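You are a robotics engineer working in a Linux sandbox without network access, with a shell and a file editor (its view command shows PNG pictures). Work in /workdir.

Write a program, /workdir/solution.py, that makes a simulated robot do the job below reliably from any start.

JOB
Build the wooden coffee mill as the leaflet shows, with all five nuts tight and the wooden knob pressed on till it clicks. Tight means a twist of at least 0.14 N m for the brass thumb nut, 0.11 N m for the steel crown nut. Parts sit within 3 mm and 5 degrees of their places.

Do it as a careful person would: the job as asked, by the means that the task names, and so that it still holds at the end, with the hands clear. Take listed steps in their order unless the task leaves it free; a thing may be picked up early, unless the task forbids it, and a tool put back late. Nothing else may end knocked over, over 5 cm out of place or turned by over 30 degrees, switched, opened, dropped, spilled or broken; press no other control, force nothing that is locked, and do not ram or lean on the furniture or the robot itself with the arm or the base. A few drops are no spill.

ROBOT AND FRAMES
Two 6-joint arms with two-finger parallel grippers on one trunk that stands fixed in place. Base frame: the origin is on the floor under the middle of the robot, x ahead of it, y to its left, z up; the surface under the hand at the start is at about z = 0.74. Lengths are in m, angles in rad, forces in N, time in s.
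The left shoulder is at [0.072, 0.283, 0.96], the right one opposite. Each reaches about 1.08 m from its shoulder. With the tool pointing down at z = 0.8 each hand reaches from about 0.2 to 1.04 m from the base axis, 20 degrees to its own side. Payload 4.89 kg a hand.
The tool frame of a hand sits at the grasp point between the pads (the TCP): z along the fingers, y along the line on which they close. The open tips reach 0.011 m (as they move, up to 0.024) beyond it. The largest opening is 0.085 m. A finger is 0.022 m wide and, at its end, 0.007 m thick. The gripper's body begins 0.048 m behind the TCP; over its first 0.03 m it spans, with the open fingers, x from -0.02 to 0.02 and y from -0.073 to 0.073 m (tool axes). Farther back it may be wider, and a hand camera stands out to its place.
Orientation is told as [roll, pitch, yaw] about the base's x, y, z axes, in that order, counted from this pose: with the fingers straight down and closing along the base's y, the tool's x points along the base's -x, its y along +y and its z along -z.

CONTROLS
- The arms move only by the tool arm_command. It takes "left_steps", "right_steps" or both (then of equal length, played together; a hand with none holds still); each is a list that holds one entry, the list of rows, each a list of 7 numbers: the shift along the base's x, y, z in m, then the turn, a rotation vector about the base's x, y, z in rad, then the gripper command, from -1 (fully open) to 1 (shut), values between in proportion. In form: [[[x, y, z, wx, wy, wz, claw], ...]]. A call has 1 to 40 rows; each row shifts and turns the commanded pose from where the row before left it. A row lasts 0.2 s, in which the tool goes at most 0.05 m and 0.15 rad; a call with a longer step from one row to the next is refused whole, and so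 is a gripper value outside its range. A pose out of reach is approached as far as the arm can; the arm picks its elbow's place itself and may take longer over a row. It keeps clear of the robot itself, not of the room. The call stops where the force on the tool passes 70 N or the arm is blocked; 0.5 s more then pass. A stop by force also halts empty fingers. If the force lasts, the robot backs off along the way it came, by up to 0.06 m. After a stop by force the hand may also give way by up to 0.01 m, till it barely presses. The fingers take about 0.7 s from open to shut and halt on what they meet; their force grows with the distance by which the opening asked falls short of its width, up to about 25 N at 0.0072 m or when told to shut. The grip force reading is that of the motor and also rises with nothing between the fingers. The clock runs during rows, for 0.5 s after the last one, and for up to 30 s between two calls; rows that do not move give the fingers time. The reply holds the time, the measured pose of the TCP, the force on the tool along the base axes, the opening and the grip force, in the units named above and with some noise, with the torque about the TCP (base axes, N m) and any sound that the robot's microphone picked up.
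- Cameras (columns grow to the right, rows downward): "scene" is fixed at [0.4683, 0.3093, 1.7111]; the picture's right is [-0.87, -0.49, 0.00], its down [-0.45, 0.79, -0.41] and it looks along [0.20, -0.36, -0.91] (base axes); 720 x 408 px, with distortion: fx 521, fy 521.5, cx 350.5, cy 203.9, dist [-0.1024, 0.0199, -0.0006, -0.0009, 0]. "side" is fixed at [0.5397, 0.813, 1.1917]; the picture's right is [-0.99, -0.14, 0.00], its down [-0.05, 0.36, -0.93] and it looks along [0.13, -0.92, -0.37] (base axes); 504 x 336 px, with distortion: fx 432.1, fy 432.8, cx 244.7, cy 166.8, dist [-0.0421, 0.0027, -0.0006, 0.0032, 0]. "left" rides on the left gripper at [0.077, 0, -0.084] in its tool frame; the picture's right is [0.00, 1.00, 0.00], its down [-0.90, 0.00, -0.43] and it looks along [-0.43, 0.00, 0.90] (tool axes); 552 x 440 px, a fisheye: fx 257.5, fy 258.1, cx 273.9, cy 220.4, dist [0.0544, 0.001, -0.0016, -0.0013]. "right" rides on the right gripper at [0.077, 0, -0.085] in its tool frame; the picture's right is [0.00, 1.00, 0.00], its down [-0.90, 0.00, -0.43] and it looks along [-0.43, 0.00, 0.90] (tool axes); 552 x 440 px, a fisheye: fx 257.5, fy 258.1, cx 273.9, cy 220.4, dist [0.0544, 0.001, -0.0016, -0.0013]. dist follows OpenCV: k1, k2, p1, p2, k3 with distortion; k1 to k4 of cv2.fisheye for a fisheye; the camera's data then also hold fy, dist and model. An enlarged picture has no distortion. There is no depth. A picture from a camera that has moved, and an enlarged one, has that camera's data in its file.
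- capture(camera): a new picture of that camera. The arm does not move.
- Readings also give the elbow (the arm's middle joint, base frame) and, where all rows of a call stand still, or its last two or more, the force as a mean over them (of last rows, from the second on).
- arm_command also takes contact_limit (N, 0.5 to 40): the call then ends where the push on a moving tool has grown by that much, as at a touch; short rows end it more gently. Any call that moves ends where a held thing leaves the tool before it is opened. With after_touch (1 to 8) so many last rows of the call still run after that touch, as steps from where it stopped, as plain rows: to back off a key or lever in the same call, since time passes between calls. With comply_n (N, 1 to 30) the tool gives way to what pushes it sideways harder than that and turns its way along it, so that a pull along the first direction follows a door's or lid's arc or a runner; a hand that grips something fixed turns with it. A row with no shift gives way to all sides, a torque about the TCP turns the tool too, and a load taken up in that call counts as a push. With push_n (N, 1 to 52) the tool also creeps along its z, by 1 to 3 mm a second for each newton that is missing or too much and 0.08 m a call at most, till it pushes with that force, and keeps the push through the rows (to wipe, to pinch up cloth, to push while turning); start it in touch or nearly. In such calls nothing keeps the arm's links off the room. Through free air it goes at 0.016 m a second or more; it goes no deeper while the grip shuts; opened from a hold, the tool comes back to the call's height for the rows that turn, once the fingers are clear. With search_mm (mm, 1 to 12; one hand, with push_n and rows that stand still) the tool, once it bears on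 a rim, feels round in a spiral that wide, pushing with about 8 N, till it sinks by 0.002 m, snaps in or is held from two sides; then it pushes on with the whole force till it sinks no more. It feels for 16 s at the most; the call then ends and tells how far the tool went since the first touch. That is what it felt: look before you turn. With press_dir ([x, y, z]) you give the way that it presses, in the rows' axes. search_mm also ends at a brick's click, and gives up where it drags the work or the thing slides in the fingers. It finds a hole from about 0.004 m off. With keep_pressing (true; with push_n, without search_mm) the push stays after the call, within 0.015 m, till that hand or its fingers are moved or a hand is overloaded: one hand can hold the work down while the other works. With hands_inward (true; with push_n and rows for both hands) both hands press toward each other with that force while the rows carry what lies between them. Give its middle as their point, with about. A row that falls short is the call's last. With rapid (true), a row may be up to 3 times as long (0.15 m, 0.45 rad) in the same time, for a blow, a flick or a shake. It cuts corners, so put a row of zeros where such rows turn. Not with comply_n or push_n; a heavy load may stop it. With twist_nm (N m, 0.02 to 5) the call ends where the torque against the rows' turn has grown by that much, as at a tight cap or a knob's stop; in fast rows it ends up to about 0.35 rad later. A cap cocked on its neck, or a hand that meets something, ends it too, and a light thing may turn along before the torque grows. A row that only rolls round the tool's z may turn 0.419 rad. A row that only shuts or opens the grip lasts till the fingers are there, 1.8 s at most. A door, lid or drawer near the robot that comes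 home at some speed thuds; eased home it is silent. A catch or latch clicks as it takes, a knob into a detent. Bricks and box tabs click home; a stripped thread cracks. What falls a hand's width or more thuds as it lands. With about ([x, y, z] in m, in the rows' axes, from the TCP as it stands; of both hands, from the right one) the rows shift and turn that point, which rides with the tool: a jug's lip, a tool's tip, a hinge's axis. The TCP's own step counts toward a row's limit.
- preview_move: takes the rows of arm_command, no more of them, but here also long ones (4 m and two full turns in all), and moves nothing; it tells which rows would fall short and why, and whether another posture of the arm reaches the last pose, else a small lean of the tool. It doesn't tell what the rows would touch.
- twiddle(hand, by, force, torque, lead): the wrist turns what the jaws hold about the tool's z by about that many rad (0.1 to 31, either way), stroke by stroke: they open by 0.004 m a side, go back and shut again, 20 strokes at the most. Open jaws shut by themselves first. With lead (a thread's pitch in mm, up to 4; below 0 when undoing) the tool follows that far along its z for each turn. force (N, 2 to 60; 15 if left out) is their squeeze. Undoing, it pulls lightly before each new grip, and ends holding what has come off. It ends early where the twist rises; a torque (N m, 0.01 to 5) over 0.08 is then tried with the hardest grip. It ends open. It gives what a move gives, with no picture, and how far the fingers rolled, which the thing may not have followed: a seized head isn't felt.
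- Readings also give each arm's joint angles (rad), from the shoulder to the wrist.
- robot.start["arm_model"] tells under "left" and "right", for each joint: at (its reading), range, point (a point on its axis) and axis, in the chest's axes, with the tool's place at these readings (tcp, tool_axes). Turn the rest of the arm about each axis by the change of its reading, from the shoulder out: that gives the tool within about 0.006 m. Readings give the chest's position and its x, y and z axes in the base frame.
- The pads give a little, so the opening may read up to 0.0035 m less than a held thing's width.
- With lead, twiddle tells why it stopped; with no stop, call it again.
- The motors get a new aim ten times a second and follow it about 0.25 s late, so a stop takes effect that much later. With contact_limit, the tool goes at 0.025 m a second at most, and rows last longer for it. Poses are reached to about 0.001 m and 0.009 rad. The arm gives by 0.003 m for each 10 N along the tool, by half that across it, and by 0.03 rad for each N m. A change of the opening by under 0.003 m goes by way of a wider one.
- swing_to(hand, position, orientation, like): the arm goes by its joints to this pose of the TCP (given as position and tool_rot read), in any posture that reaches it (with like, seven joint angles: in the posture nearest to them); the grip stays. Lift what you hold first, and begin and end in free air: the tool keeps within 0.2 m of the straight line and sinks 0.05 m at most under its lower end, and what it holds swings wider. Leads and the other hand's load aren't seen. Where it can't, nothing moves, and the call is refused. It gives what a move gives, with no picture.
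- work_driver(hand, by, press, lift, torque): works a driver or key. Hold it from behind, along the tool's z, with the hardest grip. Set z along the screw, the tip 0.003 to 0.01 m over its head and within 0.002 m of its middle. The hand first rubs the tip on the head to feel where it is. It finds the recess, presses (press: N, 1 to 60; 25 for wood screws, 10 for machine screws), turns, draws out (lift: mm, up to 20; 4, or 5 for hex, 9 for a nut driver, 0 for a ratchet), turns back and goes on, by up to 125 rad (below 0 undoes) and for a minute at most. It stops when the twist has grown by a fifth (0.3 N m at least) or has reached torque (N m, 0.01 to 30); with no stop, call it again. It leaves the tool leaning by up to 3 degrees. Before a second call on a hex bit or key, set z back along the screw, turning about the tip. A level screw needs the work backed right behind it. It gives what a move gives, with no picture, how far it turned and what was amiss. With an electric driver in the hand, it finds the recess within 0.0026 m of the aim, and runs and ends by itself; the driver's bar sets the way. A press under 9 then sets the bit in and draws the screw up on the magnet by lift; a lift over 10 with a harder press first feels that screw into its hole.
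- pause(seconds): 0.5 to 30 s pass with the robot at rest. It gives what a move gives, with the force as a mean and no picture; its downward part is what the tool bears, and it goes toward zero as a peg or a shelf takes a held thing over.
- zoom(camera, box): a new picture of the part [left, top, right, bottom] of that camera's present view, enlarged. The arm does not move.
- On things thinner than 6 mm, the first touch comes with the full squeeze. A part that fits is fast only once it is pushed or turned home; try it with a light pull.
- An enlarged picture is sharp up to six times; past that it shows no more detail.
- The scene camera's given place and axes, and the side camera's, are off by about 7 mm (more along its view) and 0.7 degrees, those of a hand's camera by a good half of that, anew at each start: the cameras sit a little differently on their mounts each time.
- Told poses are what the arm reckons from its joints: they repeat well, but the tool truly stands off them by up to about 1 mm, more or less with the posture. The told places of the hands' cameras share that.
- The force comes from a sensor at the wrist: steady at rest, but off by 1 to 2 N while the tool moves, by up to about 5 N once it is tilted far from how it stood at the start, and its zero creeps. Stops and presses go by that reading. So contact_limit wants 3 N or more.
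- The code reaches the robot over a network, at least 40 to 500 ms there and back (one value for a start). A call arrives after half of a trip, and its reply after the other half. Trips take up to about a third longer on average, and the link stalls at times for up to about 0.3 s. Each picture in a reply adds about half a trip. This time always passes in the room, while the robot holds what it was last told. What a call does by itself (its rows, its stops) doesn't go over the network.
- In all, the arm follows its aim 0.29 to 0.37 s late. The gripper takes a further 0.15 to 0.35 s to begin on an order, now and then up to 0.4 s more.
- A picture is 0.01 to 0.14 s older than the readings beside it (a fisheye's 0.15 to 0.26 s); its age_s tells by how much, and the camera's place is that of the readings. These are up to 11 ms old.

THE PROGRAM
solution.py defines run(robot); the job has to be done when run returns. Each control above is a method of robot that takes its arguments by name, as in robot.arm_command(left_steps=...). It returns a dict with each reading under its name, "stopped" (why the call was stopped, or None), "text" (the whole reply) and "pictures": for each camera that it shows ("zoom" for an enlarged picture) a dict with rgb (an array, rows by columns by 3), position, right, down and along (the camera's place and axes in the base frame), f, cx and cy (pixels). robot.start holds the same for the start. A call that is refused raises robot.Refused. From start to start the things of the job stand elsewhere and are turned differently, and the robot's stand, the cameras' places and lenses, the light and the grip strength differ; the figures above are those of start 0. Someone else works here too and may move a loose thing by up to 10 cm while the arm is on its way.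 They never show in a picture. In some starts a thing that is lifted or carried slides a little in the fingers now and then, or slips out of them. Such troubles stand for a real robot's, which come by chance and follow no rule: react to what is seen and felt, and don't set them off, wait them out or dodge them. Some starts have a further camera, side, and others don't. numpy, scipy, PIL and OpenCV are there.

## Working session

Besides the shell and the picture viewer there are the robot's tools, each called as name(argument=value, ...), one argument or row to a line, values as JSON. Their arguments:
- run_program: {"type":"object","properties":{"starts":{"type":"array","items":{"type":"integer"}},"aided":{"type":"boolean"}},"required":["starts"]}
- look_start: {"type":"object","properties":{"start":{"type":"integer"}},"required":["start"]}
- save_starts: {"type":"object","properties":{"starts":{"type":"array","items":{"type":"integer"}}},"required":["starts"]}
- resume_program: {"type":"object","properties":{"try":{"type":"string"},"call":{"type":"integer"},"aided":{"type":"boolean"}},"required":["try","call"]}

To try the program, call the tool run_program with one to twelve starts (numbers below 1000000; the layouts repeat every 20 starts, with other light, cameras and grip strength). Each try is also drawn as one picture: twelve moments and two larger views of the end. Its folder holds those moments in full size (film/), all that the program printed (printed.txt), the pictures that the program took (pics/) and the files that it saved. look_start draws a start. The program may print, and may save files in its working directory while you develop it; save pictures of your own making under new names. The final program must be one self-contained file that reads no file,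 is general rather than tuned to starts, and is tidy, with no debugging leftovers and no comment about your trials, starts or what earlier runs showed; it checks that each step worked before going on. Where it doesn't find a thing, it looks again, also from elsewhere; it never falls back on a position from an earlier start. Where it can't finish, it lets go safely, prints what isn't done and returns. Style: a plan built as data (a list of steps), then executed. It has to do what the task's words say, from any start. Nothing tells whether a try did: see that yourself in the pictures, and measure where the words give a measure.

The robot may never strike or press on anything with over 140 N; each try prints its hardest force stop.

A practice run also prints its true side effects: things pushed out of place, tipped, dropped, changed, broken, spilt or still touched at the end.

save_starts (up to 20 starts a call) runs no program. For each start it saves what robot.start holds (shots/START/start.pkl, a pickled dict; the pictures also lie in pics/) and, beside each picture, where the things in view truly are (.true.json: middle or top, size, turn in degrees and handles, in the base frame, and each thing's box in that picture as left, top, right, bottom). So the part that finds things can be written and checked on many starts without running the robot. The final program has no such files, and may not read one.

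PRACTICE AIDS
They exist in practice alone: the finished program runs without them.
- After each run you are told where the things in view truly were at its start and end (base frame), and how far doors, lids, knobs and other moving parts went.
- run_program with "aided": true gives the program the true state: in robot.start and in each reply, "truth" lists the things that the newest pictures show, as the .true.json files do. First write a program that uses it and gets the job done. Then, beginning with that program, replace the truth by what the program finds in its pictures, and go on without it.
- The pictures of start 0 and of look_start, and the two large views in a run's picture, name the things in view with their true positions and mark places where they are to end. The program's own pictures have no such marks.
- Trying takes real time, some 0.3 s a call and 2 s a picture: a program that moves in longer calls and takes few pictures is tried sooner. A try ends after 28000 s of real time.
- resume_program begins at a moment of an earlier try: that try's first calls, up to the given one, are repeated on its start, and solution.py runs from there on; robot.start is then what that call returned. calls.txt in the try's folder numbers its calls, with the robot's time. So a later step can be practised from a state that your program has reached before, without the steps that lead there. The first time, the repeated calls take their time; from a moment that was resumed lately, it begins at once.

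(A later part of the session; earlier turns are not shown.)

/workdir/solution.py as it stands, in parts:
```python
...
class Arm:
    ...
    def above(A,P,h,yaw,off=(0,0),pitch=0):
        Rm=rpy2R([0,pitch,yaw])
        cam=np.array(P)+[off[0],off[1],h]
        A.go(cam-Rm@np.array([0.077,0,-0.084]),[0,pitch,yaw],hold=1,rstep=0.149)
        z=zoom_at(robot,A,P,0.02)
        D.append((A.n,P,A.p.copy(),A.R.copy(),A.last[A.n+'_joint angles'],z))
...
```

```bash
cd /workdir; cat dev/lib0.py > solution.py; cat >> solution.py <<'E'
def run(robot):
    p0=np.array(robot.start['right_position']); c=np.zeros(6); LOG=[]
    def cmd(rows,tag,**kw):
        nonlocal c
        r=robot.arm_command(right_steps=[[[float(x) for x in q]+[-1] for q in rows]],**kw)
        c=c+np.sum(rows,0)
        print(tag,np.round(c*1000,2),np.round((np.array(r['right_position'])-p0)*1000,1),r['right_tool_rot'],r['time'])
    for ax in (0,2):
        e=np.zeros(6); e[ax]=0.00015
        for k in range(12): cmd([e],'+')
        for k in range(12): cmd([-e],'-')
    for ax in (4,5):
        e=np.zeros(6); e[ax]=0.002
        for k in range(10): cmd([e],'r+')
        for k in range(10): cmd([-e],'r-')
    rng=np.random.default_rng(0)
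    for k in range(10):
        t=np.r_[rng.uniform(-0.001,0.001,3),rng.uniform(-0.01,0.01,3)]
        cmd([np.array([0,0,0.01,0,0,0]),t-c-[0,0,0.01,0,0,0]],'updown')
    for k in range(10):
        t=np.r_[rng.uniform(-0.001,0.001,3),rng.uniform(-0.01,0.01,3)]
        o=np.array([0.004,0.004,0.004,0.03,0.03,0.03])
        cmd([o,t-c-o,np.zeros(6)],'all')
    for k in range(10):
        t=np.r_[rng.uniform(-0.001,0.001,3),rng.uniform(-0.01,0.01,3)]
        cmd([t-c],'direct')
E
cat > dev/cal_an.py <<'E'
import pickle,sys,numpy as np,cv2
sys.path.insert(0,'dev')
from lib0 import *
from scipy.optimize import least_squares
D=pickle.load(open('runs/006_start0/cal.pkl','rb'))
obs=[]
for n,P,p,R,q,z in D:
    im=z['rgb'].astype(np.float32)
    y=(im[...,0]+im[...,1])/2-im[...,2]
    y=cv2.GaussianBlur(y,(0,0),1)
    m=(y>25).astype(np.uint8)
    cs,h=cv2.findContours(m,cv2.RETR_CCOMP,cv2.CHAIN_APPROX_NONE)
    best=None
    for c_,hh in zip(cs,h[0]):
        if hh[3]>=0 and len(c_)>30 and (best is None or len(c_)>len(best)): best=c_
    if best is None: print('none'); continue
    e=cv2.fitEllipse(best)
    obs.append((n,np.array(P),p,R,q,z,np.array(e[0]),e[1]))
for arm in ('right','left'):
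    O=[o for o in obs if o[0]==arm]
    def res(x):
        out=[]
        for n,P,p,R,q,z,uv,ax in O:
            A=np.array([z['right'],z['down'],z['along']]); C=z['position']+A.T@x[:3]; A=Rot.from_rotvec(x[3:6]).as_matrix()@A
            v=A@(P+x[6:9]-C)
            out+=list((np.array([v[0]/v[2]*z['f']+z['cx'],v[1]/v[2]*z['f']+z['cy']])-uv)/z['f']*v[2]*1000)
        return np.array(out)
    s=least_squares(res,np.zeros(9),x_scale=1e-3)
    print(arm,np.round(s.x*1000,2))
    for o,r in zip(O,s.fun.reshape(-1,2)): print(np.round(o[2],3),o[4],np.round(r,2),np.round(o[7],1),o[5]['rgb'].shape, o[5]['f'])
E
python3 dev/cal_an.py
```

```text
right [ 2.08 -0.38 -5.77  7.96  3.96 -0.67 -0.44  1.88 -1.26]
[ 0.724 -0.24   0.809] [0.07, 0.677, 0.0, 1.552, 2.22, 1.573, 0.068] [-0.02 -0.2 ] [77.2 85.6] (552, 552, 3) 1564.7
[ 0.674 -0.169  0.808] [0.183, 0.63, 0.0, 1.644, 2.274, 1.571, -1.014] [0.1  0.13] [75.9 81.4] (552, 552, 3) 1541.7
[ 0.59 -0.19  0.81] [0.175, 0.475, 0.0, 1.915, 2.389, 1.569, -2.225] [-0.06  0.22] [73.9 81.3] (552, 552, 3) 1541.7
[ 0.674 -0.168  0.809] [0.185, 0.632, 0.0, 1.637, 2.265, 1.569, -1.012] [0.13 0.18] [75.8 81.6] (552, 552, 3) 1529.4
[ 0.724 -0.242  0.809] [0.068, 0.675, 0.0, 1.559, 2.234, 1.576, 0.061] [ 0.07 -0.14] [75.8 85.4] (552, 552, 3) 1545.8
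[ 0.674 -0.313  0.809] [-0.044, 0.555, 0.0, 1.782, 2.346, 1.569, 1.159] [ 0.01 -0.1 ] [78.9 86.9] (552, 552, 3) 1566.8
[ 0.591 -0.292  0.809] [-0.014, 0.422, 0.0, 2.007, 2.424, 1.569, 2.386] [-0.21  0.12] [73.  85.5] (552, 552, 3) 1547.9
[ 0.591 -0.293  0.969] [-0.016, 0.175, 0.0, 1.836, 2.012, 1.569, 2.382] [0.55 0.15] [46.8 53. ] (552, 552, 3) 2059.2
[ 0.675 -0.313  0.969] [-0.045, 0.351, 0.0, 1.609, 1.965, 1.567, 1.154] [-0.02  0.26] [48.5 53.4] (552, 552, 3) 2059.2
[ 0.724 -0.241  0.969] [0.07, 0.496, 0.0, 1.393, 1.887, 1.576, 0.072] [-0.11  0.29] [47.6 53.1] (552, 552, 3) 2059.2
[ 0.674 -0.169  0.969] [0.183, 0.442, 0.0, 1.477, 1.916, 1.569, -1.016] [-0.32 -0.06] [47.7 51.8] (552, 552, 3) 2059.2
[ 0.59 -0.19  0.97] [0.176, 0.25, 0.0, 1.74, 1.986, 1.571, -2.229] [-0.18 -0.27] [46.8 51.3] (552, 552, 3) 2059.2
[ 0.675 -0.169  0.968] [0.183, 0.442, 0.0, 1.478, 1.92, 1.569, -1.018] [-0.3   0.06] [47.3 51.8] (552, 552, 3) 2059.2
[ 0.604 -0.241  0.89 ] [0.08, 0.333, 0.0, 1.864, 2.197, 1.567, 0.082] [ 0.02 -0.3 ] [39.8 45.9] (552, 552, 3) 2059.2
[ 0.724 -0.141  0.889] [0.213, 0.644, 0.0, 1.374, 2.014, 1.578, 0.213] [ 0.35 -0.06] [59.3 75. ] (552, 552, 3) 2059.2
[ 0.724 -0.341  0.889] [-0.086, 0.529, 0.0, 1.566, 2.098, 1.567, -0.086] [ 0.6  -0.12] [59.3 73. ] (552, 552, 3) 2059.2
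[ 0.774 -0.241  0.89 ] [0.063, 0.677, 0.0, 1.314, 1.991, 1.573, 0.063] [-0.23 -0.13] [62.7 80.9] (552, 552, 3) 1893.6
[ 0.685 -0.242  0.906] [0.061, 0.672, 0.0, 1.223, 1.501, 1.546, 0.056] [-0.23 -0.01] [49.7 50.8] (552, 552, 3) 2059.2
[ 0.546 -0.24   0.916] [0.108, 0.112, 0.0, 2.197, 2.599, 1.604, 0.105] [-0.14 -0.01] [20.4 31. ] (552, 552, 3) 2059.2
left [ 1.84 -0.16  5.88 -3.2  -2.88  6.16 -2.52  4.01 -0.88]
[ 0.705 -0.043  0.888] [0.454, 0.813, 0.0, 1.077, 1.895, 1.573, 0.456] [0.03 0.02] [69.4 78.3] (552, 552, 3) 2059.2
[0.656 0.029 0.89 ] [0.391, 0.625, 0.0, 1.405, 2.03, 1.571, 1.588] [-0.34 -0.1 ] [68.6 75.9] (552, 552, 3) 2059.2
[0.571 0.01  0.888] [0.471, 0.504, 0.0, 1.606, 2.112, 1.574, 2.869] [0.17 0.22] [68.9 76.2] (552, 552, 3) 2059.2
[0.656 0.028 0.889] [0.393, 0.627, 0.0, 1.4, 2.021, 1.569, 1.597] [ 0.24 -0.05] [68.2 75.4] (552, 552, 3) 2059.2
[ 0.705 -0.044  0.889] [0.454, 0.817, 0.0, 1.061, 1.876, 1.571, 0.452] [-0.24  0.18] [68.7 77.3] (552, 552, 3) 2059.2
[ 0.655 -0.114  0.89 ] [0.562, 0.829, 0.0, 1.04, 1.871, 1.569, -0.632] [-0.04 -0.07] [72.3 78.6] (552, 552, 3) 2059.2
[ 0.571 -0.095  0.889] [0.604, 0.654, 0.0, 1.354, 2.009, 1.571, -1.798] [-0.03  0.19] [68.6 78.3] (552, 552, 3) 2059.2
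[ 0.571 -0.095  0.969] [0.604, 0.586, 0.0, 1.25, 1.836, 1.571, -1.796] [0.2  0.03] [49.  55.7] (552, 552, 3) 2059.2
[ 0.656 -0.114  0.968] [0.56, 0.789, 0.0, 0.908, 1.691, 1.566, -0.641] [ 0.23 -0.24] [51.9 56.8] (552, 552, 3) 2059.2
[ 0.705 -0.043  0.97 ] [0.454, 0.764, 0.0, 0.949, 1.716, 1.569, 0.454] [-0.1   0.23] [49.4 56. ] (552, 552, 3) 2059.2
[0.657 0.029 0.969] [0.393, 0.559, 0.0, 1.295, 1.85, 1.573, 1.587] [-0.22 -0.11] [49.1 54.5] (552, 552, 3) 2059.2
[0.57  0.009 0.969] [0.473, 0.422, 0.0, 1.503, 1.925, 1.573, 2.875] [-0.22  0.07] [49.3 54.4] (552, 552, 3) 2059.2
[0.656 0.029 0.969] [0.391, 0.559, 0.0, 1.295, 1.848, 1.569, 1.592] [0.02 0.02] [49.3 54.7] (552, 552, 3) 2059.2
[ 0.585 -0.043  0.889] [0.529, 0.597, 0.0, 1.452, 2.051, 1.569, 0.532] [ 0.13 -0.29] [46.5 52.7] (552, 552, 3) 2059.2
[0.705 0.057 0.889] [0.33, 0.684, 0.0, 1.302, 1.99, 1.571, 0.326] [ 0.04 -0.1 ] [63.7 81.3] (552, 552, 3) 2059.2
[ 0.704 -0.144  0.888] [0.562, 1.005, 0.0, 0.71, 1.71, 1.569, 0.565] [ 0.13 -0.14] [64.8 78.5] (552, 552, 3) 2059.2
[ 0.756 -0.042  0.89 ] [0.426, 0.93, 0.0, 0.853, 1.785, 1.571, 0.421] [ 0.19 -0.07] [68.6 88.1] (552, 552, 3) 1881.2
[ 0.666 -0.044  0.905] [0.424, 0.949, 0.0, 0.735, 1.318, 1.408, 0.394] [-0.28  0.08] [51.4 52.4] (552, 552, 3) 2059.2
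[ 0.526 -0.043  0.916] [0.644, 0.426, 0.0, 1.752, 2.416, 1.752, 0.632] [0.1  0.13] [31.6 43.8] (552, 552, 3) 2059.2
```

run_program(
  starts=[0],
  aided=true,
)

```text
start 0: the program ran to its end; ended at 124 s after 118 calls; force stops 0; side effects: none; picture: runs/007_start0/film.png
truly, at the start (base frame, m): mill frame middle [0.719, 0.01, 0.794], turned 91.0 degrees; grounds drawer middle [0.573, 0.11, 0.761], turned -150.0 degrees; mill wall panel middle [0.833, 0.175, 0.781], turned -91.0 degrees; mill wall panel middle [0.869, 0.174, 0.781], turned -91.0 degrees; mill wall panel middle [0.905, 0.174, 0.781], turned -91.0 degrees; mill front rail middle [0.797, 0.176, 0.759], turned -91.0 degrees; mill top plate middle [0.858, 0.005, 0.745], turned -90.0 degrees; steel ring burr middle [0.737, -0.299, 0.752], turned 25.0 degrees; burr spindle middle [0.9, 0.106, 0.806], turned -91.0 degrees; copper bean hopper middle [0.859, -0.211, 0.76], turned 66.0 degrees; steel spacer middle [0.592, -0.219, 0.746], turned 93.0 degrees; notched grind wheel middle [0.767, -0.104, 0.744], turned -13.0 degrees; black lock ring middle [0.565, -0.088, 0.744], turned -153.0 degrees; mill crank arm middle [0.496, -0.171, 0.753], turned 32.0 degrees; brass thumb nut middle [0.647, -0.241, 0.746], turned 93.0 degrees; brass thumb nut middle [0.85, -0.101, 0.746], turned 143.0 degrees
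truly, at the end (base frame, m): mill frame middle [0.719, 0.01, 0.794], turned 91.0 degrees; grounds drawer middle [0.573, 0.11, 0.761], turned -150.0 degrees; mill wall panel middle [0.833, 0.175, 0.781], turned -91.0 degrees; mill wall panel middle [0.869, 0.174, 0.781], turned -91.0 degrees; mill wall panel middle [0.905, 0.174, 0.781], turned -91.0 degrees; mill front rail middle [0.797, 0.176, 0.759], turned -91.0 degrees; mill top plate middle [0.858, 0.005, 0.745], turned -90.0 degrees; steel ring burr middle [0.737, -0.299, 0.752], turned 25.0 degrees; burr spindle middle [0.9, 0.106, 0.806], turned -91.0 degrees; copper bean hopper middle [0.859, -0.211, 0.76], turned 66.0 degrees; steel spacer middle [0.592, -0.219, 0.746], turned 93.0 degrees; notched grind wheel middle [0.767, -0.104, 0.744], turned -13.0 degrees; black lock ring middle [0.565, -0.088, 0.744], turned -153.0 degrees; mill crank arm middle [0.496, -0.171, 0.753], turned 32.0 degrees; brass thumb nut middle [0.647, -0.241, 0.746], turned 93.0 degrees; brass thumb nut middle [0.85, -0.101, 0.746], turned 143.0 degrees
09, 0.002, -0.007] 90.3
updown [ 0.71 -0.93  0.46 -6.49  7.26  0.83] [ 0.6 -0.9  0.4] [-0.003, 0.004, 0.0] 91.5
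updown [-0.4  -0.15 -0.94 -7.51  3.41  2.94] [-1.  -0.6 -0.3] [-0.003, 0.004, 0.0] 92.7
updown [ 0.23 -0.23  0.99  9.62  3.71  3.01] [ 0.4 -0.6  1.4] [0.009, 0.0, 0.0] 93.9
updown [ 0.38 -0.22 -0.73  4.43  0.51 -3.8 ] [ 0.3 -0.5 -0.1] [0.009, 0.0, 0.0] 95.1
updown [-0.03  0.78  0.87 -2.84  1.43 -3.56] [-0.1  0.3  1.1] [-0.003, 0.002, 0.0] 96.3
updown [ 0.19 -0.32 -0.22  7.81 -5.46  2.46] [-0.1 -0.5  0.4] [0.01, -0.006, 0.0] 97.5
updown [-0.83  0.67  0.57 -5.21  7.53 -8.83] [-1.  -0.1  0.8] [-0.007, 0.005, -0.009] 98.7
updown [-0.33 -0.7  -0.1   5.93 -5.39 -8.96] [-0.7 -0.5  0.5] [0.007, -0.007, -0.007] 99.9
all [-0.19 -0.6  -0.82  1.61 -4.03  3.44] [-0.2 -0.8 -0.8] [0.005, -0.007, 0.002] 101.3
all [-0.6   0.88 -0.27 -7.89  2.58  8.54] [-0.9  0.3 -0.1] [-0.007, -0.002, 0.009] 102.7
all [-0.12  0.91 -0.   -1.5   2.4   9.9 ] [-0.6  0.7  0.1] [-0.003, -0.002, 0.009] 104.1
all [ 0.9  -0.08  0.52 -0.05  0.59  5.72] [ 0.4 -0.6  0.9] [0.002, -0.002, 0.004] 105.5
all [-0.17  0.47  0.42  8.64 -7.7   4.58] [-0.2  0.1  0.1] [0.009, -0.009, 0.007] 106.9
all [ 0.85  0.94 -0.97  7.27  9.62  9.14] [ 0.3  0.8 -0.8] [0.01, 0.01, 0.01] 108.3
all [-0.7   0.95  0.78  6.45 -0.4  -5.35] [-0.9  0.9  1.1] [0.007, -0.002, -0.005] 109.7
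all [ 0.6   0.85 -0.47  0.78 -1.14  8.62] [ 0.6  0.6 -0.1] [0.002, 0.0, 0.007] 111.0
all [-0.92  0.46  0.23 -9.43  4.38 -9.68] [-1.2  0.3  0.4] [-0.004, 0.004, -0.01] 112.4
all [ 0.52  0.03  0.86 -8.68  6.83 -8.67] [ 0.2 -0.3  1.3] [-0.005, 0.009, -0.007] 113.8
direct [-0.31 -0.14  0.93  1.24 -4.82 -5.17] [-0.5 -0.2  1.1] [0.004, -0.005, -0.007] 114.8
direct [ 0.78 -0.55 -0.75 -4.23  1.72  1.08] [ 0.7 -0.8 -0.8] [-0.002, 0.002, 0.002] 115.8
direct [ 0.62  0.12 -0.42 -1.74  6.36  2.53] [ 0.3 -0.2  0.1] [-0.002, 0.002, 0.002] 116.8
direct [ 0.92 -0.26  0.11  1.88  6.97 -7.09] [ 0.7 -0.6  0.1] [0.007, 0.005, -0.007] 117.8
direct [-0.19  0.82 -0.91  6.45 -1.69  6.6 ] [-0.3  0.1 -0.9] [0.01, 0.0, 0.007] 118.8
direct [-0.98 -0.27 -0.84  3.05 -4.52  4.05] [-1.1 -0.3 -0.9] [0.003, -0.005, 0.0] 119.8
direct [ 0.89 -0.75  0.73 -8.81 -2.38 -1.4 ] [ 0.2 -0.5  1.1] [-0.011, -0.002, 0.0] 120.8
direct [-0.02  0.95  0.55 -3.82 -4.6   7.26] [-0.2  0.4  1.3] [-0.006, -0.008, 0.009] 121.8
direct [ 0.76  0.02 -0.31  9.9  -3.68 -6.35] [ 0.2 -0.4  0.1] [0.011, 0.0, -0.009] 122.8
direct [0.76 0.62 0.34 9.17 8.51 4.96] [ 1.2 -0.1  0.3] [0.014, 0.011, 0.004] 123.8
```

```bash
cd /workdir; cat runs/007_start0/printed.txt | sed 's/  */ /g'
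```

```text
+ [0.15 0. 0. 0. 0. 0. ] [ 0. 0. -0.1] [0.002, -0.002, 0.0] 1.5
+ [0.3 0. 0. 0. 0. 0. ] [ 0. 0. -0.1] [0.002, -0.002, 0.0] 2.5
+ [0.45 0. 0. 0. 0. 0. ] [ 0. 0. -0.1] [0.002, -0.002, 0.0] 3.5
+ [0.6 0. 0. 0. 0. 0. ] [ 0. 0. -0.1] [0.002, -0.002, 0.0] 4.5
+ [0.75 0. 0. 0. 0. 0. ] [0. 0. 0.] [0.002, -0.002, 0.0] 5.5
+ [0.9 0. 0. 0. 0. 0. ] [ 0. 0. -0.1] [0.002, -0.002, 0.0] 6.5
+ [1.05 0. 0. 0. 0. 0. ] [0. 0. 0.] [0.002, -0.002, 0.0] 7.5
+ [1.2 0. 0. 0. 0. 0. ] [ 0. 0. -0.1] [0.002, -0.002, 0.0] 8.5
+ [1.35 0. 0. 0. 0. 0. ] [ 1.4 -0.4 0. ] [0.002, -0.002, 0.0] 9.5
+ [1.5 0. 0. 0. 0. 0. ] [ 1.4 -0.4 -0.1] [0.002, -0.002, 0.0] 10.5
+ [1.65 0. 0. 0. 0. 0. ] [ 1.4 -0.4 -0.1] [0.002, -0.002, 0.0] 11.4
+ [1.8 0. 0. 0. 0. 0. ] [ 1.4 -0.4 -0.1] [0.002, -0.002, 0.0] 12.4
- [1.65 0. 0. 0. 0. 0. ] [ 1.4 -0.4 -0.1] [0.002, -0.002, 0.0] 13.4
- [1.5 0. 0. 0. 0. 0. ] [ 1.4 -0.4 -0.1] [0.002, -0.002, 0.0] 14.4
- [1.35 0. 0. 0. 0. 0. ] [ 1.4 -0.4 -0.1] [0.002, -0.002, 0.0] 15.4
- [1.2 0. 0. 0. 0. 0. ] [ 1.4 -0.4 -0.1] [0.002, -0.002, 0.0] 16.4
- [1.05 0. 0. 0. 0. 0. ] [ 1.4 -0.4 -0.1] [0.002, -0.002, 0.0] 17.4
- [0.9 0. 0. 0. 0. 0. ] [0. 0.1 0. ] [0.002, -0.002, 0.0] 18.4
- [0.75 0. 0. 0. 0. 0. ] [0. 0.1 0. ] [0.002, -0.002, 0.0] 19.4
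- [0.6 0. 0. 0. 0. 0. ] [0. 0.1 0. ] [0.002, -0.002, 0.0] 20.4
- [0.45 0. 0. 0. 0. 0. ] [0. 0.1 0. ] [0.002, -0.002, 0.0] 21.4
- [0.3 0. 0. 0. 0. 0. ] [0. 0.1 0. ] [0.002, -0.002, 0.0] 22.4
- [0.15 0. 0. 0. 0. 0. ] [0. 0.1 0. ] [0.002, -0.002, 0.0] 23.4
- [0. 0. 0. 0. 0. 0.] [0. 0.1 0. ] [0.002, -0.002, 0.0] 24.4
+ [0. 0. 0.15 0. 0. 0. ] [0. 0.1 0. ] [0.002, -0.002, 0.0] 25.4
+ [0. 0. 0.3 0. 0. 0. ] [0. 0.1 0. ] [0.002, -0.002, 0.0] 26.4
+ [0. 0. 0.45 0. 0. 0. ] [0. 0.1 0. ] [0.002, -0.002, 0.0] 27.3
+ [0. 0. 0.6 0. 0. 0. ] [0. 0.1 0. ] [0.002, -0.002, 0.0] 28.4
+ [0. 0. 0.75 0. 0. 0. ] [0. 0.1 0. ] [0.002, -0.002, 0.0] 29.3
+ [0. 0. 0.9 0. 0. 0. ] [0.1 0.1 1.1] [0.002, -0.002, 0.0] 30.3
+ [0. 0. 1.05 0. 0. 0. ] [0. 0.1 1.1] [0.002, -0.002, 0.0] 31.3
+ [0. 0. 1.2 0. 0. 0. ] [0. 0.1 1.1] [0.002, -0.002, 0.0] 32.3
+ [0. 0. 1.35 0. 0. 0. ] [0. 0.1 1.1] [0.002, -0.002, 0.0] 33.3
+ [0. 0. 1.5 0. 0. 0. ] [0. 0.1 1.1] [0.002, -0.002, 0.0] 34.3
+ [0. 0. 1.65 0. 0. 0. ] [0. 0.1 1.1] [0.002, -0.002, 0.0] 35.3
+ [0. 0. 1.8 0. 0. 0. ] [0. 0.1 1.1] [0.002, -0.002, 0.0] 36.3
- [0. 0. 1.65 0. 0. 0. ] [0. 0.1 1.1] [0.002, -0.002, 0.0] 37.3
- [0. 0. 1.5 0. 0. 0. ] [0. 0.1 1.1] [0.002, -0.002, 0.0] 38.3
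- [0. 0. 1.35 0. 0. 0. ] [0. 0.1 1.1] [0.002, -0.002, 0.0] 39.3
- [0. 0. 1.2 0. 0. 0. ] [0. 0.1 1.1] [0.002, -0.002, 0.0] 40.3
- [0. 0. 1.05 0. 0. 0. ] [0. 0.1 1.1] [0.002, -0.002, 0.0] 41.3
- [0. 0. 0.9 0. 0. 0. ] [0. 0.1 1.1] [0.002, -0.002, 0.0] 42.2
- [0. 0. 0.75 0. 0. 0. ] [0. 0.1 1.1] [0.002, -0.002, 0.0] 43.2
- [0. 0. 0.6 0. 0. 0. ] [0. 0.1 1.1] [0.002, -0.002, 0.0] 44.2
- [0. 0. 0.45 0. 0. 0. ] [0.1 0.1 0.2] [0.002, -0.002, 0.0] 45.2
- [0. 0. 0.3 0. 0. 0. ] [0.1 0.1 0.2] [0.002, -0.002, 0.0] 46.2
- [0. 0. 0.15 0. 0. 0. ] [0.1 0.1 0.2] [0.002, -0.002, 0.0] 47.2
- [0. 0. 0. 0. 0. 0.] [0.1 0.1 0.2] [0.002, -0.002, 0.0] 48.2
r+ [0. 0. 0. 0. 2. 0.] [0.1 0.1 0.2] [0.002, -0.002, 0.0] 49.2
r+ [0. 0. 0. 0. 4. 0.] [0.1 0.1 0.2] [0.002, -0.002, 0.0] 50.2
r+ [0. 0. 0. 0. 6. 0.] [0.1 0.1 0.2] [0.002, -0.002, 0.0] 51.2
r+ [0. 0. 0. 0. 8. 0.] [0.2 0.1 0.3] [-0.004, 0.005, 0.0] 52.2
r+ [ 0. 0. 0. 0. 10. 0.] [0.2 0.1 0.2] [-0.004, 0.007, 0.0] 53.2
r+ [ 0. 0. 0. 0. 12. 0.] [0.2 0.2 0.3] [0.005, 0.01, 0.002] 54.2
r+ [ 0. 0. 0. 0. 14. 0.] [0.3 0.1 0.2] [0.004, 0.01, 0.002] 55.2
r+ [ 0. 0. 0. 0. 16. 0.] [0.2 0.1 0.2] [0.004, 0.01, 0.002] 56.2
r+ [ 0. 0. 0. 0. 18. 0.] [0.3 0. 0.4] [0.0, 0.017, 0.0] 57.2
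r+ [ 0. 0. 0. 0. 20. 0.] [0.3 0.1 0.2] [0.0, 0.017, 0.0] 58.1
r- [ 0. 0. 0. 0. 18. 0.] [0.3 0.1 0.2] [0.0, 0.017, 0.0] 59.1
r- [ 0. 0. 0. 0. 16. 0.] [0.3 0.1 0.2] [0.0, 0.017, 0.0] 60.1
r- [ 0. 0. 0. 0. 14. 0.] [0.3 0.2 0.1] [0.006, 0.011, 0.002] 61.1
r- [ 0. 0. 0. 0. 12. 0.] [0.2 0.1 0.3] [0.004, 0.011, 0.002] 62.1
r- [ 0. 0. 0. 0. 10. 0.] [0.2 0.1 0.2] [0.004, 0.011, 0.002] 63.1
r- [0. 0. 0. 0. 8. 0.] [0.2 0.1 0.3] [0.004, 0.011, 0.002] 64.1
r- [0. 0. 0. 0. 6. 0.] [0.2 0. 0.3] [-0.003, 0.007, 0.0] 65.1
r- [0. 0. 0. 0. 4. 0.] [0.2 0.2 0.3] [-0.003, 0.005, 0.0] 66.1
r- [0. 0. 0. 0. 2. 0.] [0. 0.1 0.2] [0.002, -0.002, 0.0] 67.1
r- [0. 0. 0. 0. 0. 0.] [0.1 0.1 0.3] [0.002, -0.002, 0.0] 68.1
r+ [0. 0. 0. 0. 0. 2.] [0.1 0.1 0.3] [0.002, -0.002, 0.0] 69.1
r+ [0. 0. 0. 0. 0. 4.] [0.1 0.1 0.3] [0.002, -0.002, 0.0] 70.1
r+ [0. 0. 0. 0. 0. 6.] [0.1 0.1 0.3] [0.002, -0.002, 0.0] 71.1
r+ [0. 0. 0. 0. 0. 8.] [0.1 0.1 0.3] [0.002, -0.002, 0.009] 72.1
r+ [ 0. 0. 0. 0. 0. 10.] [0.1 0.1 0.3] [0.002, -0.002, 0.009] 73.1
r+ [ 0. 0. 0. 0. 0. 12.] [0.1 0.1 0.3] [0.002, -0.002, 0.009] 74.1
r+ [ 0. 0. 0. 0. 0. 14.] [0.1 0.1 0.3] [0.002, -0.002, 0.009] 75.0
r+ [ 0. 0. 0. 0. 0. 16.] [0.1 0.1 0.2] [0.002, -0.002, 0.019] 76.0
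r+ [ 0. 0. 0. 0. 0. 18.] [0.1 0.1 0.2] [0.002, -0.002, 0.018] 77.0
r+ [ 0. 0. 0. 0. 0. 20.] [0.1 0.1 0.2] [0.002, -0.002, 0.018] 78.0
r- [ 0. 0. 0. 0. 0. 18.] [0.1 0.1 0.2] [0.002, -0.002, 0.018] 79.0
r- [ 0. 0. 0. 0. 0. 16.] [0.1 0.1 0.2] [0.002, -0.002, 0.018] 80.0
r- [ 0. 0. 0. 0. 0. 14.] [0.1 0.1 0.2] [0.002, -0.002, 0.018] 81.0
r- [ 0. 0. 0. 0. 0. 12.] [0.1 0.1 0.2] [0.002, -0.002, 0.009] 82.0
r- [ 0. 0. 0. 0. 0. 10.] [0.1 0.1 0.2] [0.002, -0.002, 0.009] 83.0
r- [0. 0. 0. 0. 0. 8.] [0.1 0.1 0.2] [0.002, -0.002, 0.009] 84.0
r- [0. 0. 0. 0. 0. 6.] [0.1 0.1 0.2] [0.002, -0.002, 0.009] 85.0
r- [0. 0. 0. 0. 0. 4.] [0.1 0.1 0.2] [0.002, -0.002, 0.009] 86.0
r- [0. 0. 0. 0. 0. 2.] [0.1 0.1 0.2] [0.002, -0.002, 0.0] 87.0
r- [0. 0. 0. 0. 0. 0.] [0.1 0.1 0.2] [0.002, -0.002, 0.0] 88.0
updown [ 0.27 -0.46 -0.92 -9.67 6.27 8.26] [ 0.6 -0.8 -0.5] [-0.004, 0.005, 0.01] 89.2
updown [ 0.21 0.46 0.09 8.7 6.32 -9.95] [0. 0.3 0. ] [0.009, 0.002, -0.007] 90.3
updown [ 0.71 -0.93 0.46 -6.49 7.26 0.83] [ 0.6 -0.9 0.4] [-0.003, 0.004, 0.0] 91.5
updown [-0.4 -0.15 -0.94 -7.51 3.41 2.94] [-1. -0.6 -0.3] [-0.003, 0.004, 0.0] 92.7
updown [ 0.23 -0.23 0.99 9.62 3.71 3.01] [ 0.4 -0.6 1.4] [0.009, 0.0, 0.0] 93.9
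updown [ 0.38 -0.22 -0.73 4.43 0.51 -3.8 ] [ 0.3 -0.5 -0.1] [0.009, 0.0, 0.0] 95.1
updown [-0.03 0.78 0.87 -2.84 1.43 -3.56] [-0.1 0.3 1.1] [-0.003, 0.002, 0.0] 96.3
updown [ 0.19 -0.32 -0.22 7.81 -5.46 2.46] [-0.1 -0.5 0.4] [0.01, -0.006, 0.0] 97.5
updown [-0.83 0.67 0.57 -5.21 7.53 -8.83] [-1. -0.1 0.8] [-0.007, 0.005, -0.009] 98.7
updown [-0.33 -0.7 -0.1 5.93 -5.39 -8.96] [-0.7 -0.5 0.5] [0.007, -0.007, -0.007] 99.9
all [-0.19 -0.6 -0.82 1.61 -4.03 3.44] [-0.2 -0.8 -0.8] [0.005, -0.007, 0.002] 101.3
all [-0.6 0.88 -0.27 -7.89 2.58 8.54] [-0.9 0.3 -0.1] [-0.007, -0.002, 0.009] 102.7
all [-0.12 0.91 -0. -1.5 2.4 9.9 ] [-0.6 0.7 0.1] [-0.003, -0.002, 0.009] 104.1
all [ 0.9 -0.08 0.52 -0.05 0.59 5.72] [ 0.4 -0.6 0.9] [0.002, -0.002, 0.004] 105.5
all [-0.17 0.47 0.42 8.64 -7.7 4.58] [-0.2 0.1 0.1] [0.009, -0.009, 0.007] 106.9
all [ 0.85 0.94 -0.97 7.27 9.62 9.14] [ 0.3 0.8 -0.8] [0.01, 0.01, 0.01] 108.3
all [-0.7 0.95 0.78 6.45 -0.4 -5.35] [-0.9 0.9 1.1] [0.007, -0.002, -0.005] 109.7
all [ 0.6 0.85 -0.47 0.78 -1.14 8.62] [ 0.6 0.6 -0.1] [0.002, 0.0, 0.007] 111.0
all [-0.92 0.46 0.23 -9.43 4.38 -9.68] [-1.2 0.3 0.4] [-0.004, 0.004, -0.01] 112.4
all [ 0.52 0.03 0.86 -8.68 6.83 -8.67] [ 0.2 -0.3 1.3] [-0.005, 0.009, -0.007] 113.8
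direct [-0.31 -0.14 0.93 1.24 -4.82 -5.17] [-0.5 -0.2 1.1] [0.004, -0.005, -0.007] 114.8
direct [ 0.78 -0.55 -0.75 -4.23 1.72 1.08] [ 0.7 -0.8 -0.8] [-0.002, 0.002, 0.002] 115.8
direct [ 0.62 0.12 -0.42 -1.74 6.36 2.53] [ 0.3 -0.2 0.1] [-0.002, 0.002, 0.002] 116.8
direct [ 0.92 -0.26 0.11 1.88 6.97 -7.09] [ 0.7 -0.6 0.1] [0.007, 0.005, -0.007] 117.8
direct [-0.19 0.82 -0.91 6.45 -1.69 6.6 ] [-0.3 0.1 -0.9] [0.01, 0.0, 0.007] 118.8
direct [-0.98 -0.27 -0.84 3.05 -4.52 4.05] [-1.1 -0.3 -0.9] [0.003, -0.005, 0.0] 119.8
direct [ 0.89 -0.75 0.73 -8.81 -2.38 -1.4 ] [ 0.2 -0.5 1.1] [-0.011, -0.002, 0.0] 120.8
direct [-0.02 0.95 0.55 -3.82 -4.6 7.26] [-0.2 0.4 1.3] [-0.006, -0.008, 0.009] 121.8
direct [ 0.76 0.02 -0.31 9.9 -3.68 -6.35] [ 0.2 -0.4 0.1] [0.011, 0.0, -0.009] 122.8
direct [0.76 0.62 0.34 9.17 8.51 4.96] [ 1.2 -0.1 0.3] [0.014, 0.011, 0.004] 123.8
```

```bash
cd /workdir; cat > dev/p1_vision.py <<'E'
# ---------------------------------------------------------------- geometry

UP = np.array([0.0, 0.0, 1.0])


def rot_z(angle):
    c, s = math.cos(angle), math.sin(angle)
    return np.array([[c, -s, 0.0], [s, c, 0.0], [0.0, 0.0, 1.0]])


def rot_vec(vector):
    return Rotation.from_rotvec(vector).as_matrix()


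def wrap(angle, period=2 * math.pi):
    return (angle + period / 2) % period - period / 2


def flat(vector):
    """The length of a vector as seen from above."""
    return math.hypot(vector[0], vector[1])


class Pose:
    """A rigid placement: a point p and a rotation R."""

    def __init__(self, p=(0.0, 0.0, 0.0), R=None):
        self.p = np.array(p, float)
        self.R = np.eye(3) if R is None else np.array(R, float)

    @staticmethod
    def level(p, yaw=0.0):
        return Pose(p, rot_z(yaw))

    def __mul__(self, other):
        return Pose(self.p + self.R @ other.p, self.R @ other.R)

    def __call__(self, points):
        return np.asarray(points, float) @ self.R.T + self.p

    def inverse(self):
        return Pose(-self.R.T @ self.p, self.R.T)

    def shifted(self, x=0.0, y=0.0, z=0.0):
        """The same pose, moved along the base axes."""
        return Pose(self.p + (x, y, z), self.R)

    def nudged(self, twist):
        """The pose moved by twist[:3] and turned about its own point by twist[3:]."""
        return Pose(self.p + twist[:3], rot_vec(twist[3:]) @ self.R)

    @property
    def yaw(self):
        return math.atan2(self.R[1, 0] - self.R[0, 1], self.R[0, 0] + self.R[1, 1])

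    @property
    def tilt(self):
        return math.acos(min(1.0, self.R[2, 2]))


# ---------------------------------------------------------------- outlines

class Outline:
    """Edges of a part as sample points with their tangents, in the part's own axes."""

    def __init__(self, points, tangents):
        self.points, self.tangents = np.asarray(points, float), np.asarray(tangents, float)

    def __add__(self, other):
        return Outline(np.vstack([self.points, other.points]), np.vstack([self.tangents, other.tangents]))

    def __len__(self):
        return len(self.points)

    def placed(self, pose):
        return Outline(pose(self.points), self.tangents @ pose.R.T)

    def only(self, keep):
        return Outline(self.points[keep], self.tangents[keep])


def circle(radius, z, x=0.0, y=0.0, count=None):
    a = np.linspace(0, 2 * math.pi, count or int(np.clip(radius * 5000, 24, 96)), endpoint=False)
    return Outline(np.c_[x + radius * np.cos(a), y + radius * np.sin(a), np.full(len(a), z)],
                   np.c_[-np.sin(a), np.cos(a), np.zeros(len(a))])


def line(a, b, spacing=0.0015):
    a, b = np.array(a, float), np.array(b, float)
    length = np.linalg.norm(b - a)
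    count = max(3, int(length / spacing))
    s = (np.arange(count)[:, None] + 1.0) / (count + 1)
    return Outline(a + s * (b - a), np.tile((b - a) / length, (count, 1)))


def joined(outlines):
    return functools.reduce(operator.add, outlines)


def rectangle(x0, x1, y0, y1, z, spacing=0.0015):
    corners = [(x0, y0, z), (x1, y0, z), (x1, y1, z), (x0, y1, z)]
    return joined(line(corners[k - 1], corners[k], spacing) for k in range(4))


# ---------------------------------------------------------------- pictures

def sample(image, uv):
    """Bilinear samples of an image at pixel places uv (..., 2); zero outside of it."""
    places = np.asarray(uv, np.float32).reshape(-1, 2)
    count = len(places)
    padded = np.zeros((-(-count // 1024) * 1024, 2), np.float32)
    padded[:count] = places
    values = cv2.remap(image, padded.reshape(-1, 1024, 2), None, cv2.INTER_LINEAR)
    return values.reshape(len(padded), -1)[:count].reshape(uv.shape[:-1] + image.shape[2:])


class View:
    """An enlarged (undistorted) picture with the pose of its camera."""

    def __init__(self, picture, mount_error=None):
        self.rgb = picture["rgb"]
        self.f, self.centre = float(picture["f"]), np.array([picture["cx"], picture["cy"]], float)
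        axes = np.array([picture["right"], picture["down"], picture["along"]], float).T
        self.told = Pose(picture["position"], Rotation.from_matrix(axes).as_matrix())
        self.camera = self.told * (mount_error or Pose())
        self._gradients, self._fields = {}, {}

    def project(self, points):
        local = (np.asarray(points, float) - self.camera.p) @ self.camera.R
        return local[..., :2] / np.maximum(local[..., 2:], 1e-3) * self.f + self.centre

    def scale(self, point):
        """Pixels per metre at a point."""
        return self.f / max(0.02, (point - self.camera.p) @ self.camera.R[:, 2])

    def inside(self, uv, margin=3):
        rows, columns = self.rgb.shape[:2]
        return ((uv[..., 0] > margin) & (uv[..., 0] < columns - 1 - margin)
                & (uv[..., 1] > margin) & (uv[..., 1] < rows - 1 - margin))

    def colours(self, points):
        return sample(self.rgb, self.project(points)).astype(float)

    def gradients(self, blur):
        """Slopes of the logarithmic colours along columns and rows, scaled to the height of a step."""
        blur = round(blur, 1)
        if blur not in self._gradients:
            image = cv2.GaussianBlur(np.log(self.rgb.astype(np.float32) + 25.0), (0, 0), blur)
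            gain = 2.5 * math.hypot(blur, 1.0) / 8
            self._gradients[blur] = (cv2.Sobel(image, cv2.CV_32F, 1, 0) * gain, cv2.Sobel(image, cv2.CV_32F, 0, 1) * gain)
        return self._gradients[blur]

    def field(self, blur):
        """Edge direction as a doubled angle; its length nears one at any distinct edge."""
        blur = round(blur, 1)
        if blur not in self._fields:
            gx, gy = self.gradients(blur)
            xx, yy, xy = (gx * gx).sum(2), (gy * gy).sum(2), (gx * gy).sum(2)
            self._fields[blur] = np.dstack([xx - yy, 2 * xy]) / (xx + yy + FAINT_EDGE ** 2)[..., None]
        return self._fields[blur]

    def edge_places(self, outline):
        """Pixel places and unit normals of an outline that is given in the base frame."""
        uv = self.project(outline.points)
        along = self.project(outline.points + 1e-4 * outline.tangents) - uv
        along /= np.linalg.norm(along, axis=-1, keepdims=True) + 1e-12
        return uv, np.stack([along[..., 1], -along[..., 0]], -1)

    def agreement(self, outline, blur):
        """For each sample, how well the picture shows an edge of that direction there (-1 to 1)."""
        uv, n = self.edge_places(outline)
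        field = sample(self.field(blur), uv)
        return field[..., 0] * (n[..., 0] ** 2 - n[..., 1] ** 2) + field[..., 1] * 2 * n[..., 0] * n[..., 1]

    def nearest_edges(self, outline, reach):
        """For each sample: the pixel of the best edge within reach (m), the normal, and a weight."""
        uv, n = self.edge_places(outline)
        half = max(2.5, reach * self.scale(outline.points.mean(0)))
        steps = np.linspace(-half, half, 25)
        places = uv[:, None] + steps[None, :, None] * n[:, None]
        gx, gy = (sample(g, places) for g in self.gradients(float(np.clip(round(half / 5), 1.0, 3.0))))
        nx, ny = n[:, None, :1], n[:, None, 1:]
        across = np.linalg.norm(gx * nx + gy * ny, axis=2)
        strength = np.maximum(across - 0.7 * np.linalg.norm(gx * ny - gy * nx, axis=2), 0)
        middle = across[:, 1:-1]
        is_peak = (middle >= across[:, :-2]) & (middle > across[:, 2:])
        merit = np.sqrt(strength[:, 1:-1]) * is_peak * np.exp(-0.8 * (steps[1:-1] / half) ** 2)
        k = merit.argmax(1) + 1
        rows = np.arange(len(k))
        before, peak, after = across[rows, k - 1], across[rows, k], across[rows, k + 1]
        offset = steps[k] + (steps[1] - steps[0]) * np.clip(0.5 * (before - after) / (before - 2 * peak + after - 1e-9), -1, 1)
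        weight = strength[rows, k] ** 2 / (strength[rows, k] ** 2 + FAINT_EDGE ** 2)
        return uv + offset[:, None] * n, n, weight * (merit.max(1) > 0) * self.inside(uv, half)


def fit_outline(views, outline, pose, freedom, reaches=(0.0012, 0.0007, 0.0004, 0.0004)):
    """Draws an outline onto the edges of the views. freedom: the usual error of x, y, z and the three turns."""
    freedom = np.asarray(freedom, float)
    free = np.flatnonzero(freedom)
    moved = np.zeros(6)
    for reach in reaches:
        found = [(view, *view.nearest_edges(outline.placed(pose), reach)) for view in views]

        def misses(trial):
            return np.concatenate([((view.project(trial(outline.points)) - uv) * n).sum(1) / view.scale(pose.p)
                                   for view, uv, n, _ in found])

        weights = np.concatenate([entry[3] for entry in found])
        for _ in range(4):
            miss = misses(pose)
            slopes = np.array([(misses(pose.nudged(np.eye(6)[k] * 1e-5)) - miss) / 1e-5 for k in free]).T
            w = weights / (1 + (miss / (0.35 * reach)) ** 2) / (0.0006 ** 2)
            prior = 1 / freedom[free] ** 2
            step = np.zeros(6)
            step[free] = -np.linalg.solve(slopes.T @ (slopes * w[:, None]) + np.diag(prior),
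                                          slopes.T @ (w * miss) + prior * moved[free])
            pose, moved = pose.nudged(step), moved + step
    support = float(np.mean(weights * (np.abs(misses(pose)) < 0.00035)))
    return pose, support
E
cat > dev/p0_head.py <<'E'
import functools
import math
import operator

import cv2
import numpy as np
from scipy.optimize import least_squares
from scipy.spatial.transform import Rotation

FAINT_EDGE = 0.06
E
cat > dev/cal_an.py <<'E'
import pickle,sys
exec(open('dev/p0_head.py').read()+open('dev/p1_vision.py').read())
D=pickle.load(open('runs/006_start0/cal.pkl','rb'))
init={'right':[2.08,-0.38,-5.77,-7.96,-3.96,0.67,-0.44,1.88,-1.26],'left':[1.84,-0.16,5.88,3.2,2.88,-6.16,-2.52,4.01,-0.88]}
out={}
for arm in ('right','left'):
  for name,O in (('hole',circle(0.00315,0)),('outer',circle(0.0107,0)),('both',circle(0.00315,0)+circle(0.0107,0))):
    x=np.array(init[arm])/1000
    for it in range(2):
        E=Pose(x[:3],rot_vec(x[3:6])); obs=[]
        for n,P,p,R,q,z in D:
            if n!=arm: continue
            v=View(z,E); ps,sup=fit_outline([v],O,Pose(np.array(P)+x[6:]),[.005,.005,0,0,0,0])
            obs.append((v,v.project(ps.p),sup)); P0=np.array(P)
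        def res(x):
            E=Pose(x[:3],rot_vec(x[3:6])); r=[]
            for v,uv,_ in obs:
                v.camera=v.told*E; r+=list((v.project(P0+x[6:])-uv)/v.scale(P0)*1000)
            return np.array(r)
        s=least_squares(res,x,x_scale=1e-3); x=s.x
    print(arm,name,np.round(x*1000,2),'rms',np.round(s.fun.std(),3),'sup',np.round(np.mean([o[2] for o in obs]),2))
  print(np.round(s.fun.reshape(-1,2).T,2)); out[arm]=x[:6]
pickle.dump(out,open('dev/cal0.pkl','wb'))
E
python3 dev/cal_an.py
```

```text
right hole [ 2.05 -0.43 -5.51 -7.93 -3.93  0.58 -0.45  1.89 -1.2 ] rms 0.204 sup 1.0
right outer [ 1.85  0.31 -5.15 -5.5  -2.97  1.88 -0.41  1.93 -1.43] rms 0.173 sup 0.48
right both [ 1.92 -0.26 -4.98 -6.88 -3.34  0.18 -0.5   1.88 -1.29] rms 0.197 sup 0.55
[[-0.11  0.28 -0.04  0.16  0.24 -0.09 -0.39  0.49 -0.08 -0.14 -0.23 -0.1
  -0.18  0.1   0.18  0.42 -0.32 -0.18 -0.  ]
 [-0.25  0.05  0.11  0.12 -0.16 -0.06  0.07  0.04  0.08  0.15 -0.11 -0.27
  -0.01 -0.32 -0.02  0.18  0.17  0.1   0.12]]
left hole [ 1.72 -0.35  5.93  2.83  2.96 -5.72 -2.54  3.92 -0.85] rms 0.154 sup 1.0
left outer [ 2.28 -0.64  7.63  3.79  1.35 -6.69 -2.63  4.22 -1.99] rms 0.169 sup 0.48
left both [ 1.65 -0.26  6.3   3.68  3.16 -5.76 -2.58  3.86 -0.99] rms 0.18 sup 0.54
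[[ 0.19 -0.12  0.15  0.38 -0.09 -0.06 -0.15  0.17  0.16 -0.09 -0.09 -0.13
   0.1   0.04 -0.02 -0.16 -0.14 -0.18  0.04]
 [-0.26 -0.19  0.22 -0.09 -0.19 -0.32  0.03  0.02 -0.34  0.11 -0.22  0.1
  -0.08 -0.    0.26  0.22  0.33  0.16  0.24]]
```

```bash
cd /workdir; cat > dev/tools.py <<'E'
import pickle,sys,json,glob,os
exec(open('/workdir/dev/p0_head.py').read()+open('/workdir/dev/p1_vision.py').read())
np.set_printoptions(precision=4,suppress=True,linewidth=160)
def mount(x): return Pose(x[:3],rot_vec(x[3:6]))
def load(path,E=None):
    d=json.load(open(path[:-4]+'.json')); d['rgb']=cv2.imread(path)[:,:,::-1].copy(); return View(d,E)
def rect(v,pose,half,res,ex=(1,0,0),ey=(0,1,0),grid=0.005,gain=1.0):
    hx,hy=(half,half) if np.isscalar(half) else half
    xs=np.arange(-hx,hx,res); ys=np.arange(hy,-hy,-res)
    X,Y=np.meshgrid(xs,ys); P=pose(X[...,None]*np.array(ex)+Y[...,None]*np.array(ey))
    im=np.clip(sample(v.rgb,v.project(P))*gain,0,255).astype(np.uint8).copy()
    if grid:
        for g in np.arange(-int(hx/grid),int(hx/grid)+1):
            for h in np.arange(-int(hy/grid),int(hy/grid)+1):
                cv2.circle(im,(int(round((g*grid+hx)/res)),int(round((hy-h*grid)/res))),1,(255,0,0) if g==0 or h==0 else (0,255,0),-1)
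    return im
def draw(v,O,im=None,col=(0,255,0),gain=1.0):
    im=np.clip(v.rgb*gain,0,255).astype(np.uint8) if im is None else im
    for u in v.project(O.points):
        if 0<=u[0]<im.shape[1]-1 and 0<=u[1]<im.shape[0]-1: im[int(round(u[1])),int(round(u[0]))]=col; im[int(round(u[1])),int(round(u[0]))+1 if u[0]<im.shape[1]-2 else 0]=col
    return im
def sheet(path,ims,cols,labels=None):
    h=max(i.shape[0] for i in ims); w=max(i.shape[1] for i in ims); rows=-(-len(ims)//cols)
    M=np.zeros((rows*h,cols*w,3),np.uint8)
    for k,i in enumerate(ims):
        i=np.ascontiguousarray(i).copy()
        if labels: cv2.putText(i,str(labels[k]),(3,13),0,0.45,(255,255,0),1)
        M[k//cols*h:k//cols*h+i.shape[0],k%cols*w:k%cols*w+i.shape[1]]=i
    cv2.imwrite(path,M[:,:,::-1])
def tri(obs):
    def res(x): return np.concatenate([(v.project(x)-np.array(uv))/v.scale(x) for v,uv in obs])
    s=least_squares(res,[0.7,0,0.78]); return s.x,np.abs(s.fun).max()
def onz(v,uv,z):
    d=v.camera.R@np.r_[(np.array(uv)-v.centre)/v.f,1]; return v.camera.p+d*(z-v.camera.p[2])/d[2]
E
cat > dev/geo1.py <<'E'
exec(open('dev/tools.py').read())
C=pickle.load(open('dev/cal0.pkl','rb')); EL=mount(np.array([1.72,-0.35,5.93,2.83,2.96,-5.72])/1000); ER=mount(np.array([2.05,-0.43,-5.51,-7.93,-3.93,0.58])/1000)
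def V(n): return load(f'runs/005_start0/pics/{n:03d}_zoom.png',EL if n<47 else ER)
if __name__=='__main__':
    v6,v8,v11,v13,v16=[V(n) for n in (6,8,11,13,16)]
    S=[]
    for a,b,c in (((1165-1104,206),(77,652-552),(1213-1104,1064-552)),((1566-1104,198),(447,646-552),(1165-1104,759-552)),((1214-1104,511),(88,1021-552),(1536-1104,1060-552)),((1536-1104,505),(454,1014-552),(1568-1104,752-552))):
        x,e=tri([(v6,a),(v8,b),(v13,c)]); print(x,e); S.append(x)
    S=np.array(S); print(S.mean(0),[np.linalg.norm(S[i]-S[j]) for i,j in ((0,1),(2,3),(0,2),(1,3))])
    d=(S[1]-S[0])+(S[3]-S[2]); yaw=math.atan2(d[1],d[0]); print(np.degrees(yaw))
    F=Pose.level([*S.mean(0)[:2],0.74+S[:,2].mean()-0.848],yaw)
    tops=joined(circle(0.002,0.108,sx*0.046,sy*0.046) for sx in (-1,1) for sy in (-1,1))
    print('base corner',[F.inverse()(tri(o)[0]) for o in ([(v6,(1535-1104,82)),(v13,(1208-1104,640-552))],)])
    print('post top',F.inverse()(tri([(v6,(1570-1104,141)),(v13,(1163-1104,700-552)),(v16,(258,1308-1104))])[0]))
    pickle.dump((F.p,F.R),open('dev/F0.pkl','wb'))
    ims=[rect(v8,F*Pose([0,0,0.085]),0.062,0.00015,gain=2)]
    sheet('my/m.png',ims,1)
E
python3 dev/geo1.py
```

```text
[ 0.6728 -0.0377  0.8473] 0.00030625735716989955
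[0.6705 0.0545 0.8475] 0.00018884880965288294
[ 0.7651 -0.0352  0.8468] 6.4210183671878e-05
[0.763  0.057  0.8465] 0.0002407477932646675
[0.7179 0.0096 0.847 ] [np.float64(0.0921875068563324), np.float64(0.09225025161924538), np.float64(0.09236656824308614), np.float64(0.09253182904940344)]
91.35370820487041
base corner [array([0.0562, 0.0559, 0.0162])]
post top [0.0528 0.0526 0.0843]
```

```bash
cd /workdir; cat > dev/geo2.py <<'E'
__name__='x'
exec(open('dev/geo1.py').read())
F=Pose(*pickle.load(open('dev/F0.pkl','rb')))
v6,v8,v11,v13,v16=[V(n) for n in (6,8,11,13,16)]
ims=[rect(v,F*Pose([sx*0.044,sy*0.044,0.085]),0.014,0.00008,gain=2,grid=0.002) for v in (v6,v13) for sx,sy in ((-1,1),(1,1),(-1,-1),(1,-1))]
ims+=[rect(v13,F*Pose([-0.035,-0.044,0.07]),(0.014,0.014),0.00008,ex=(0,1,0),ey=(0,0,1),gain=3,grid=0.002)]
ims+=[rect(v13,F*Pose([-0.035,-0.044,0.05]),(0.04,0.04),0.00023,ex=(0,1,0),ey=(0,0,1),gain=3,grid=0.01)]
ims+=[rect(v8,F*Pose([0,0,0.016]),0.07,0.0004,gain=2,grid=0.01)]
ims+=[rect(v6,F*Pose([0.04,0.04,0.016]),0.028,0.00016,gain=2,grid=0.005)]
sheet('my/m.png',ims,4)
E
python3 dev/geo2.py
```

```text
(no output)
```

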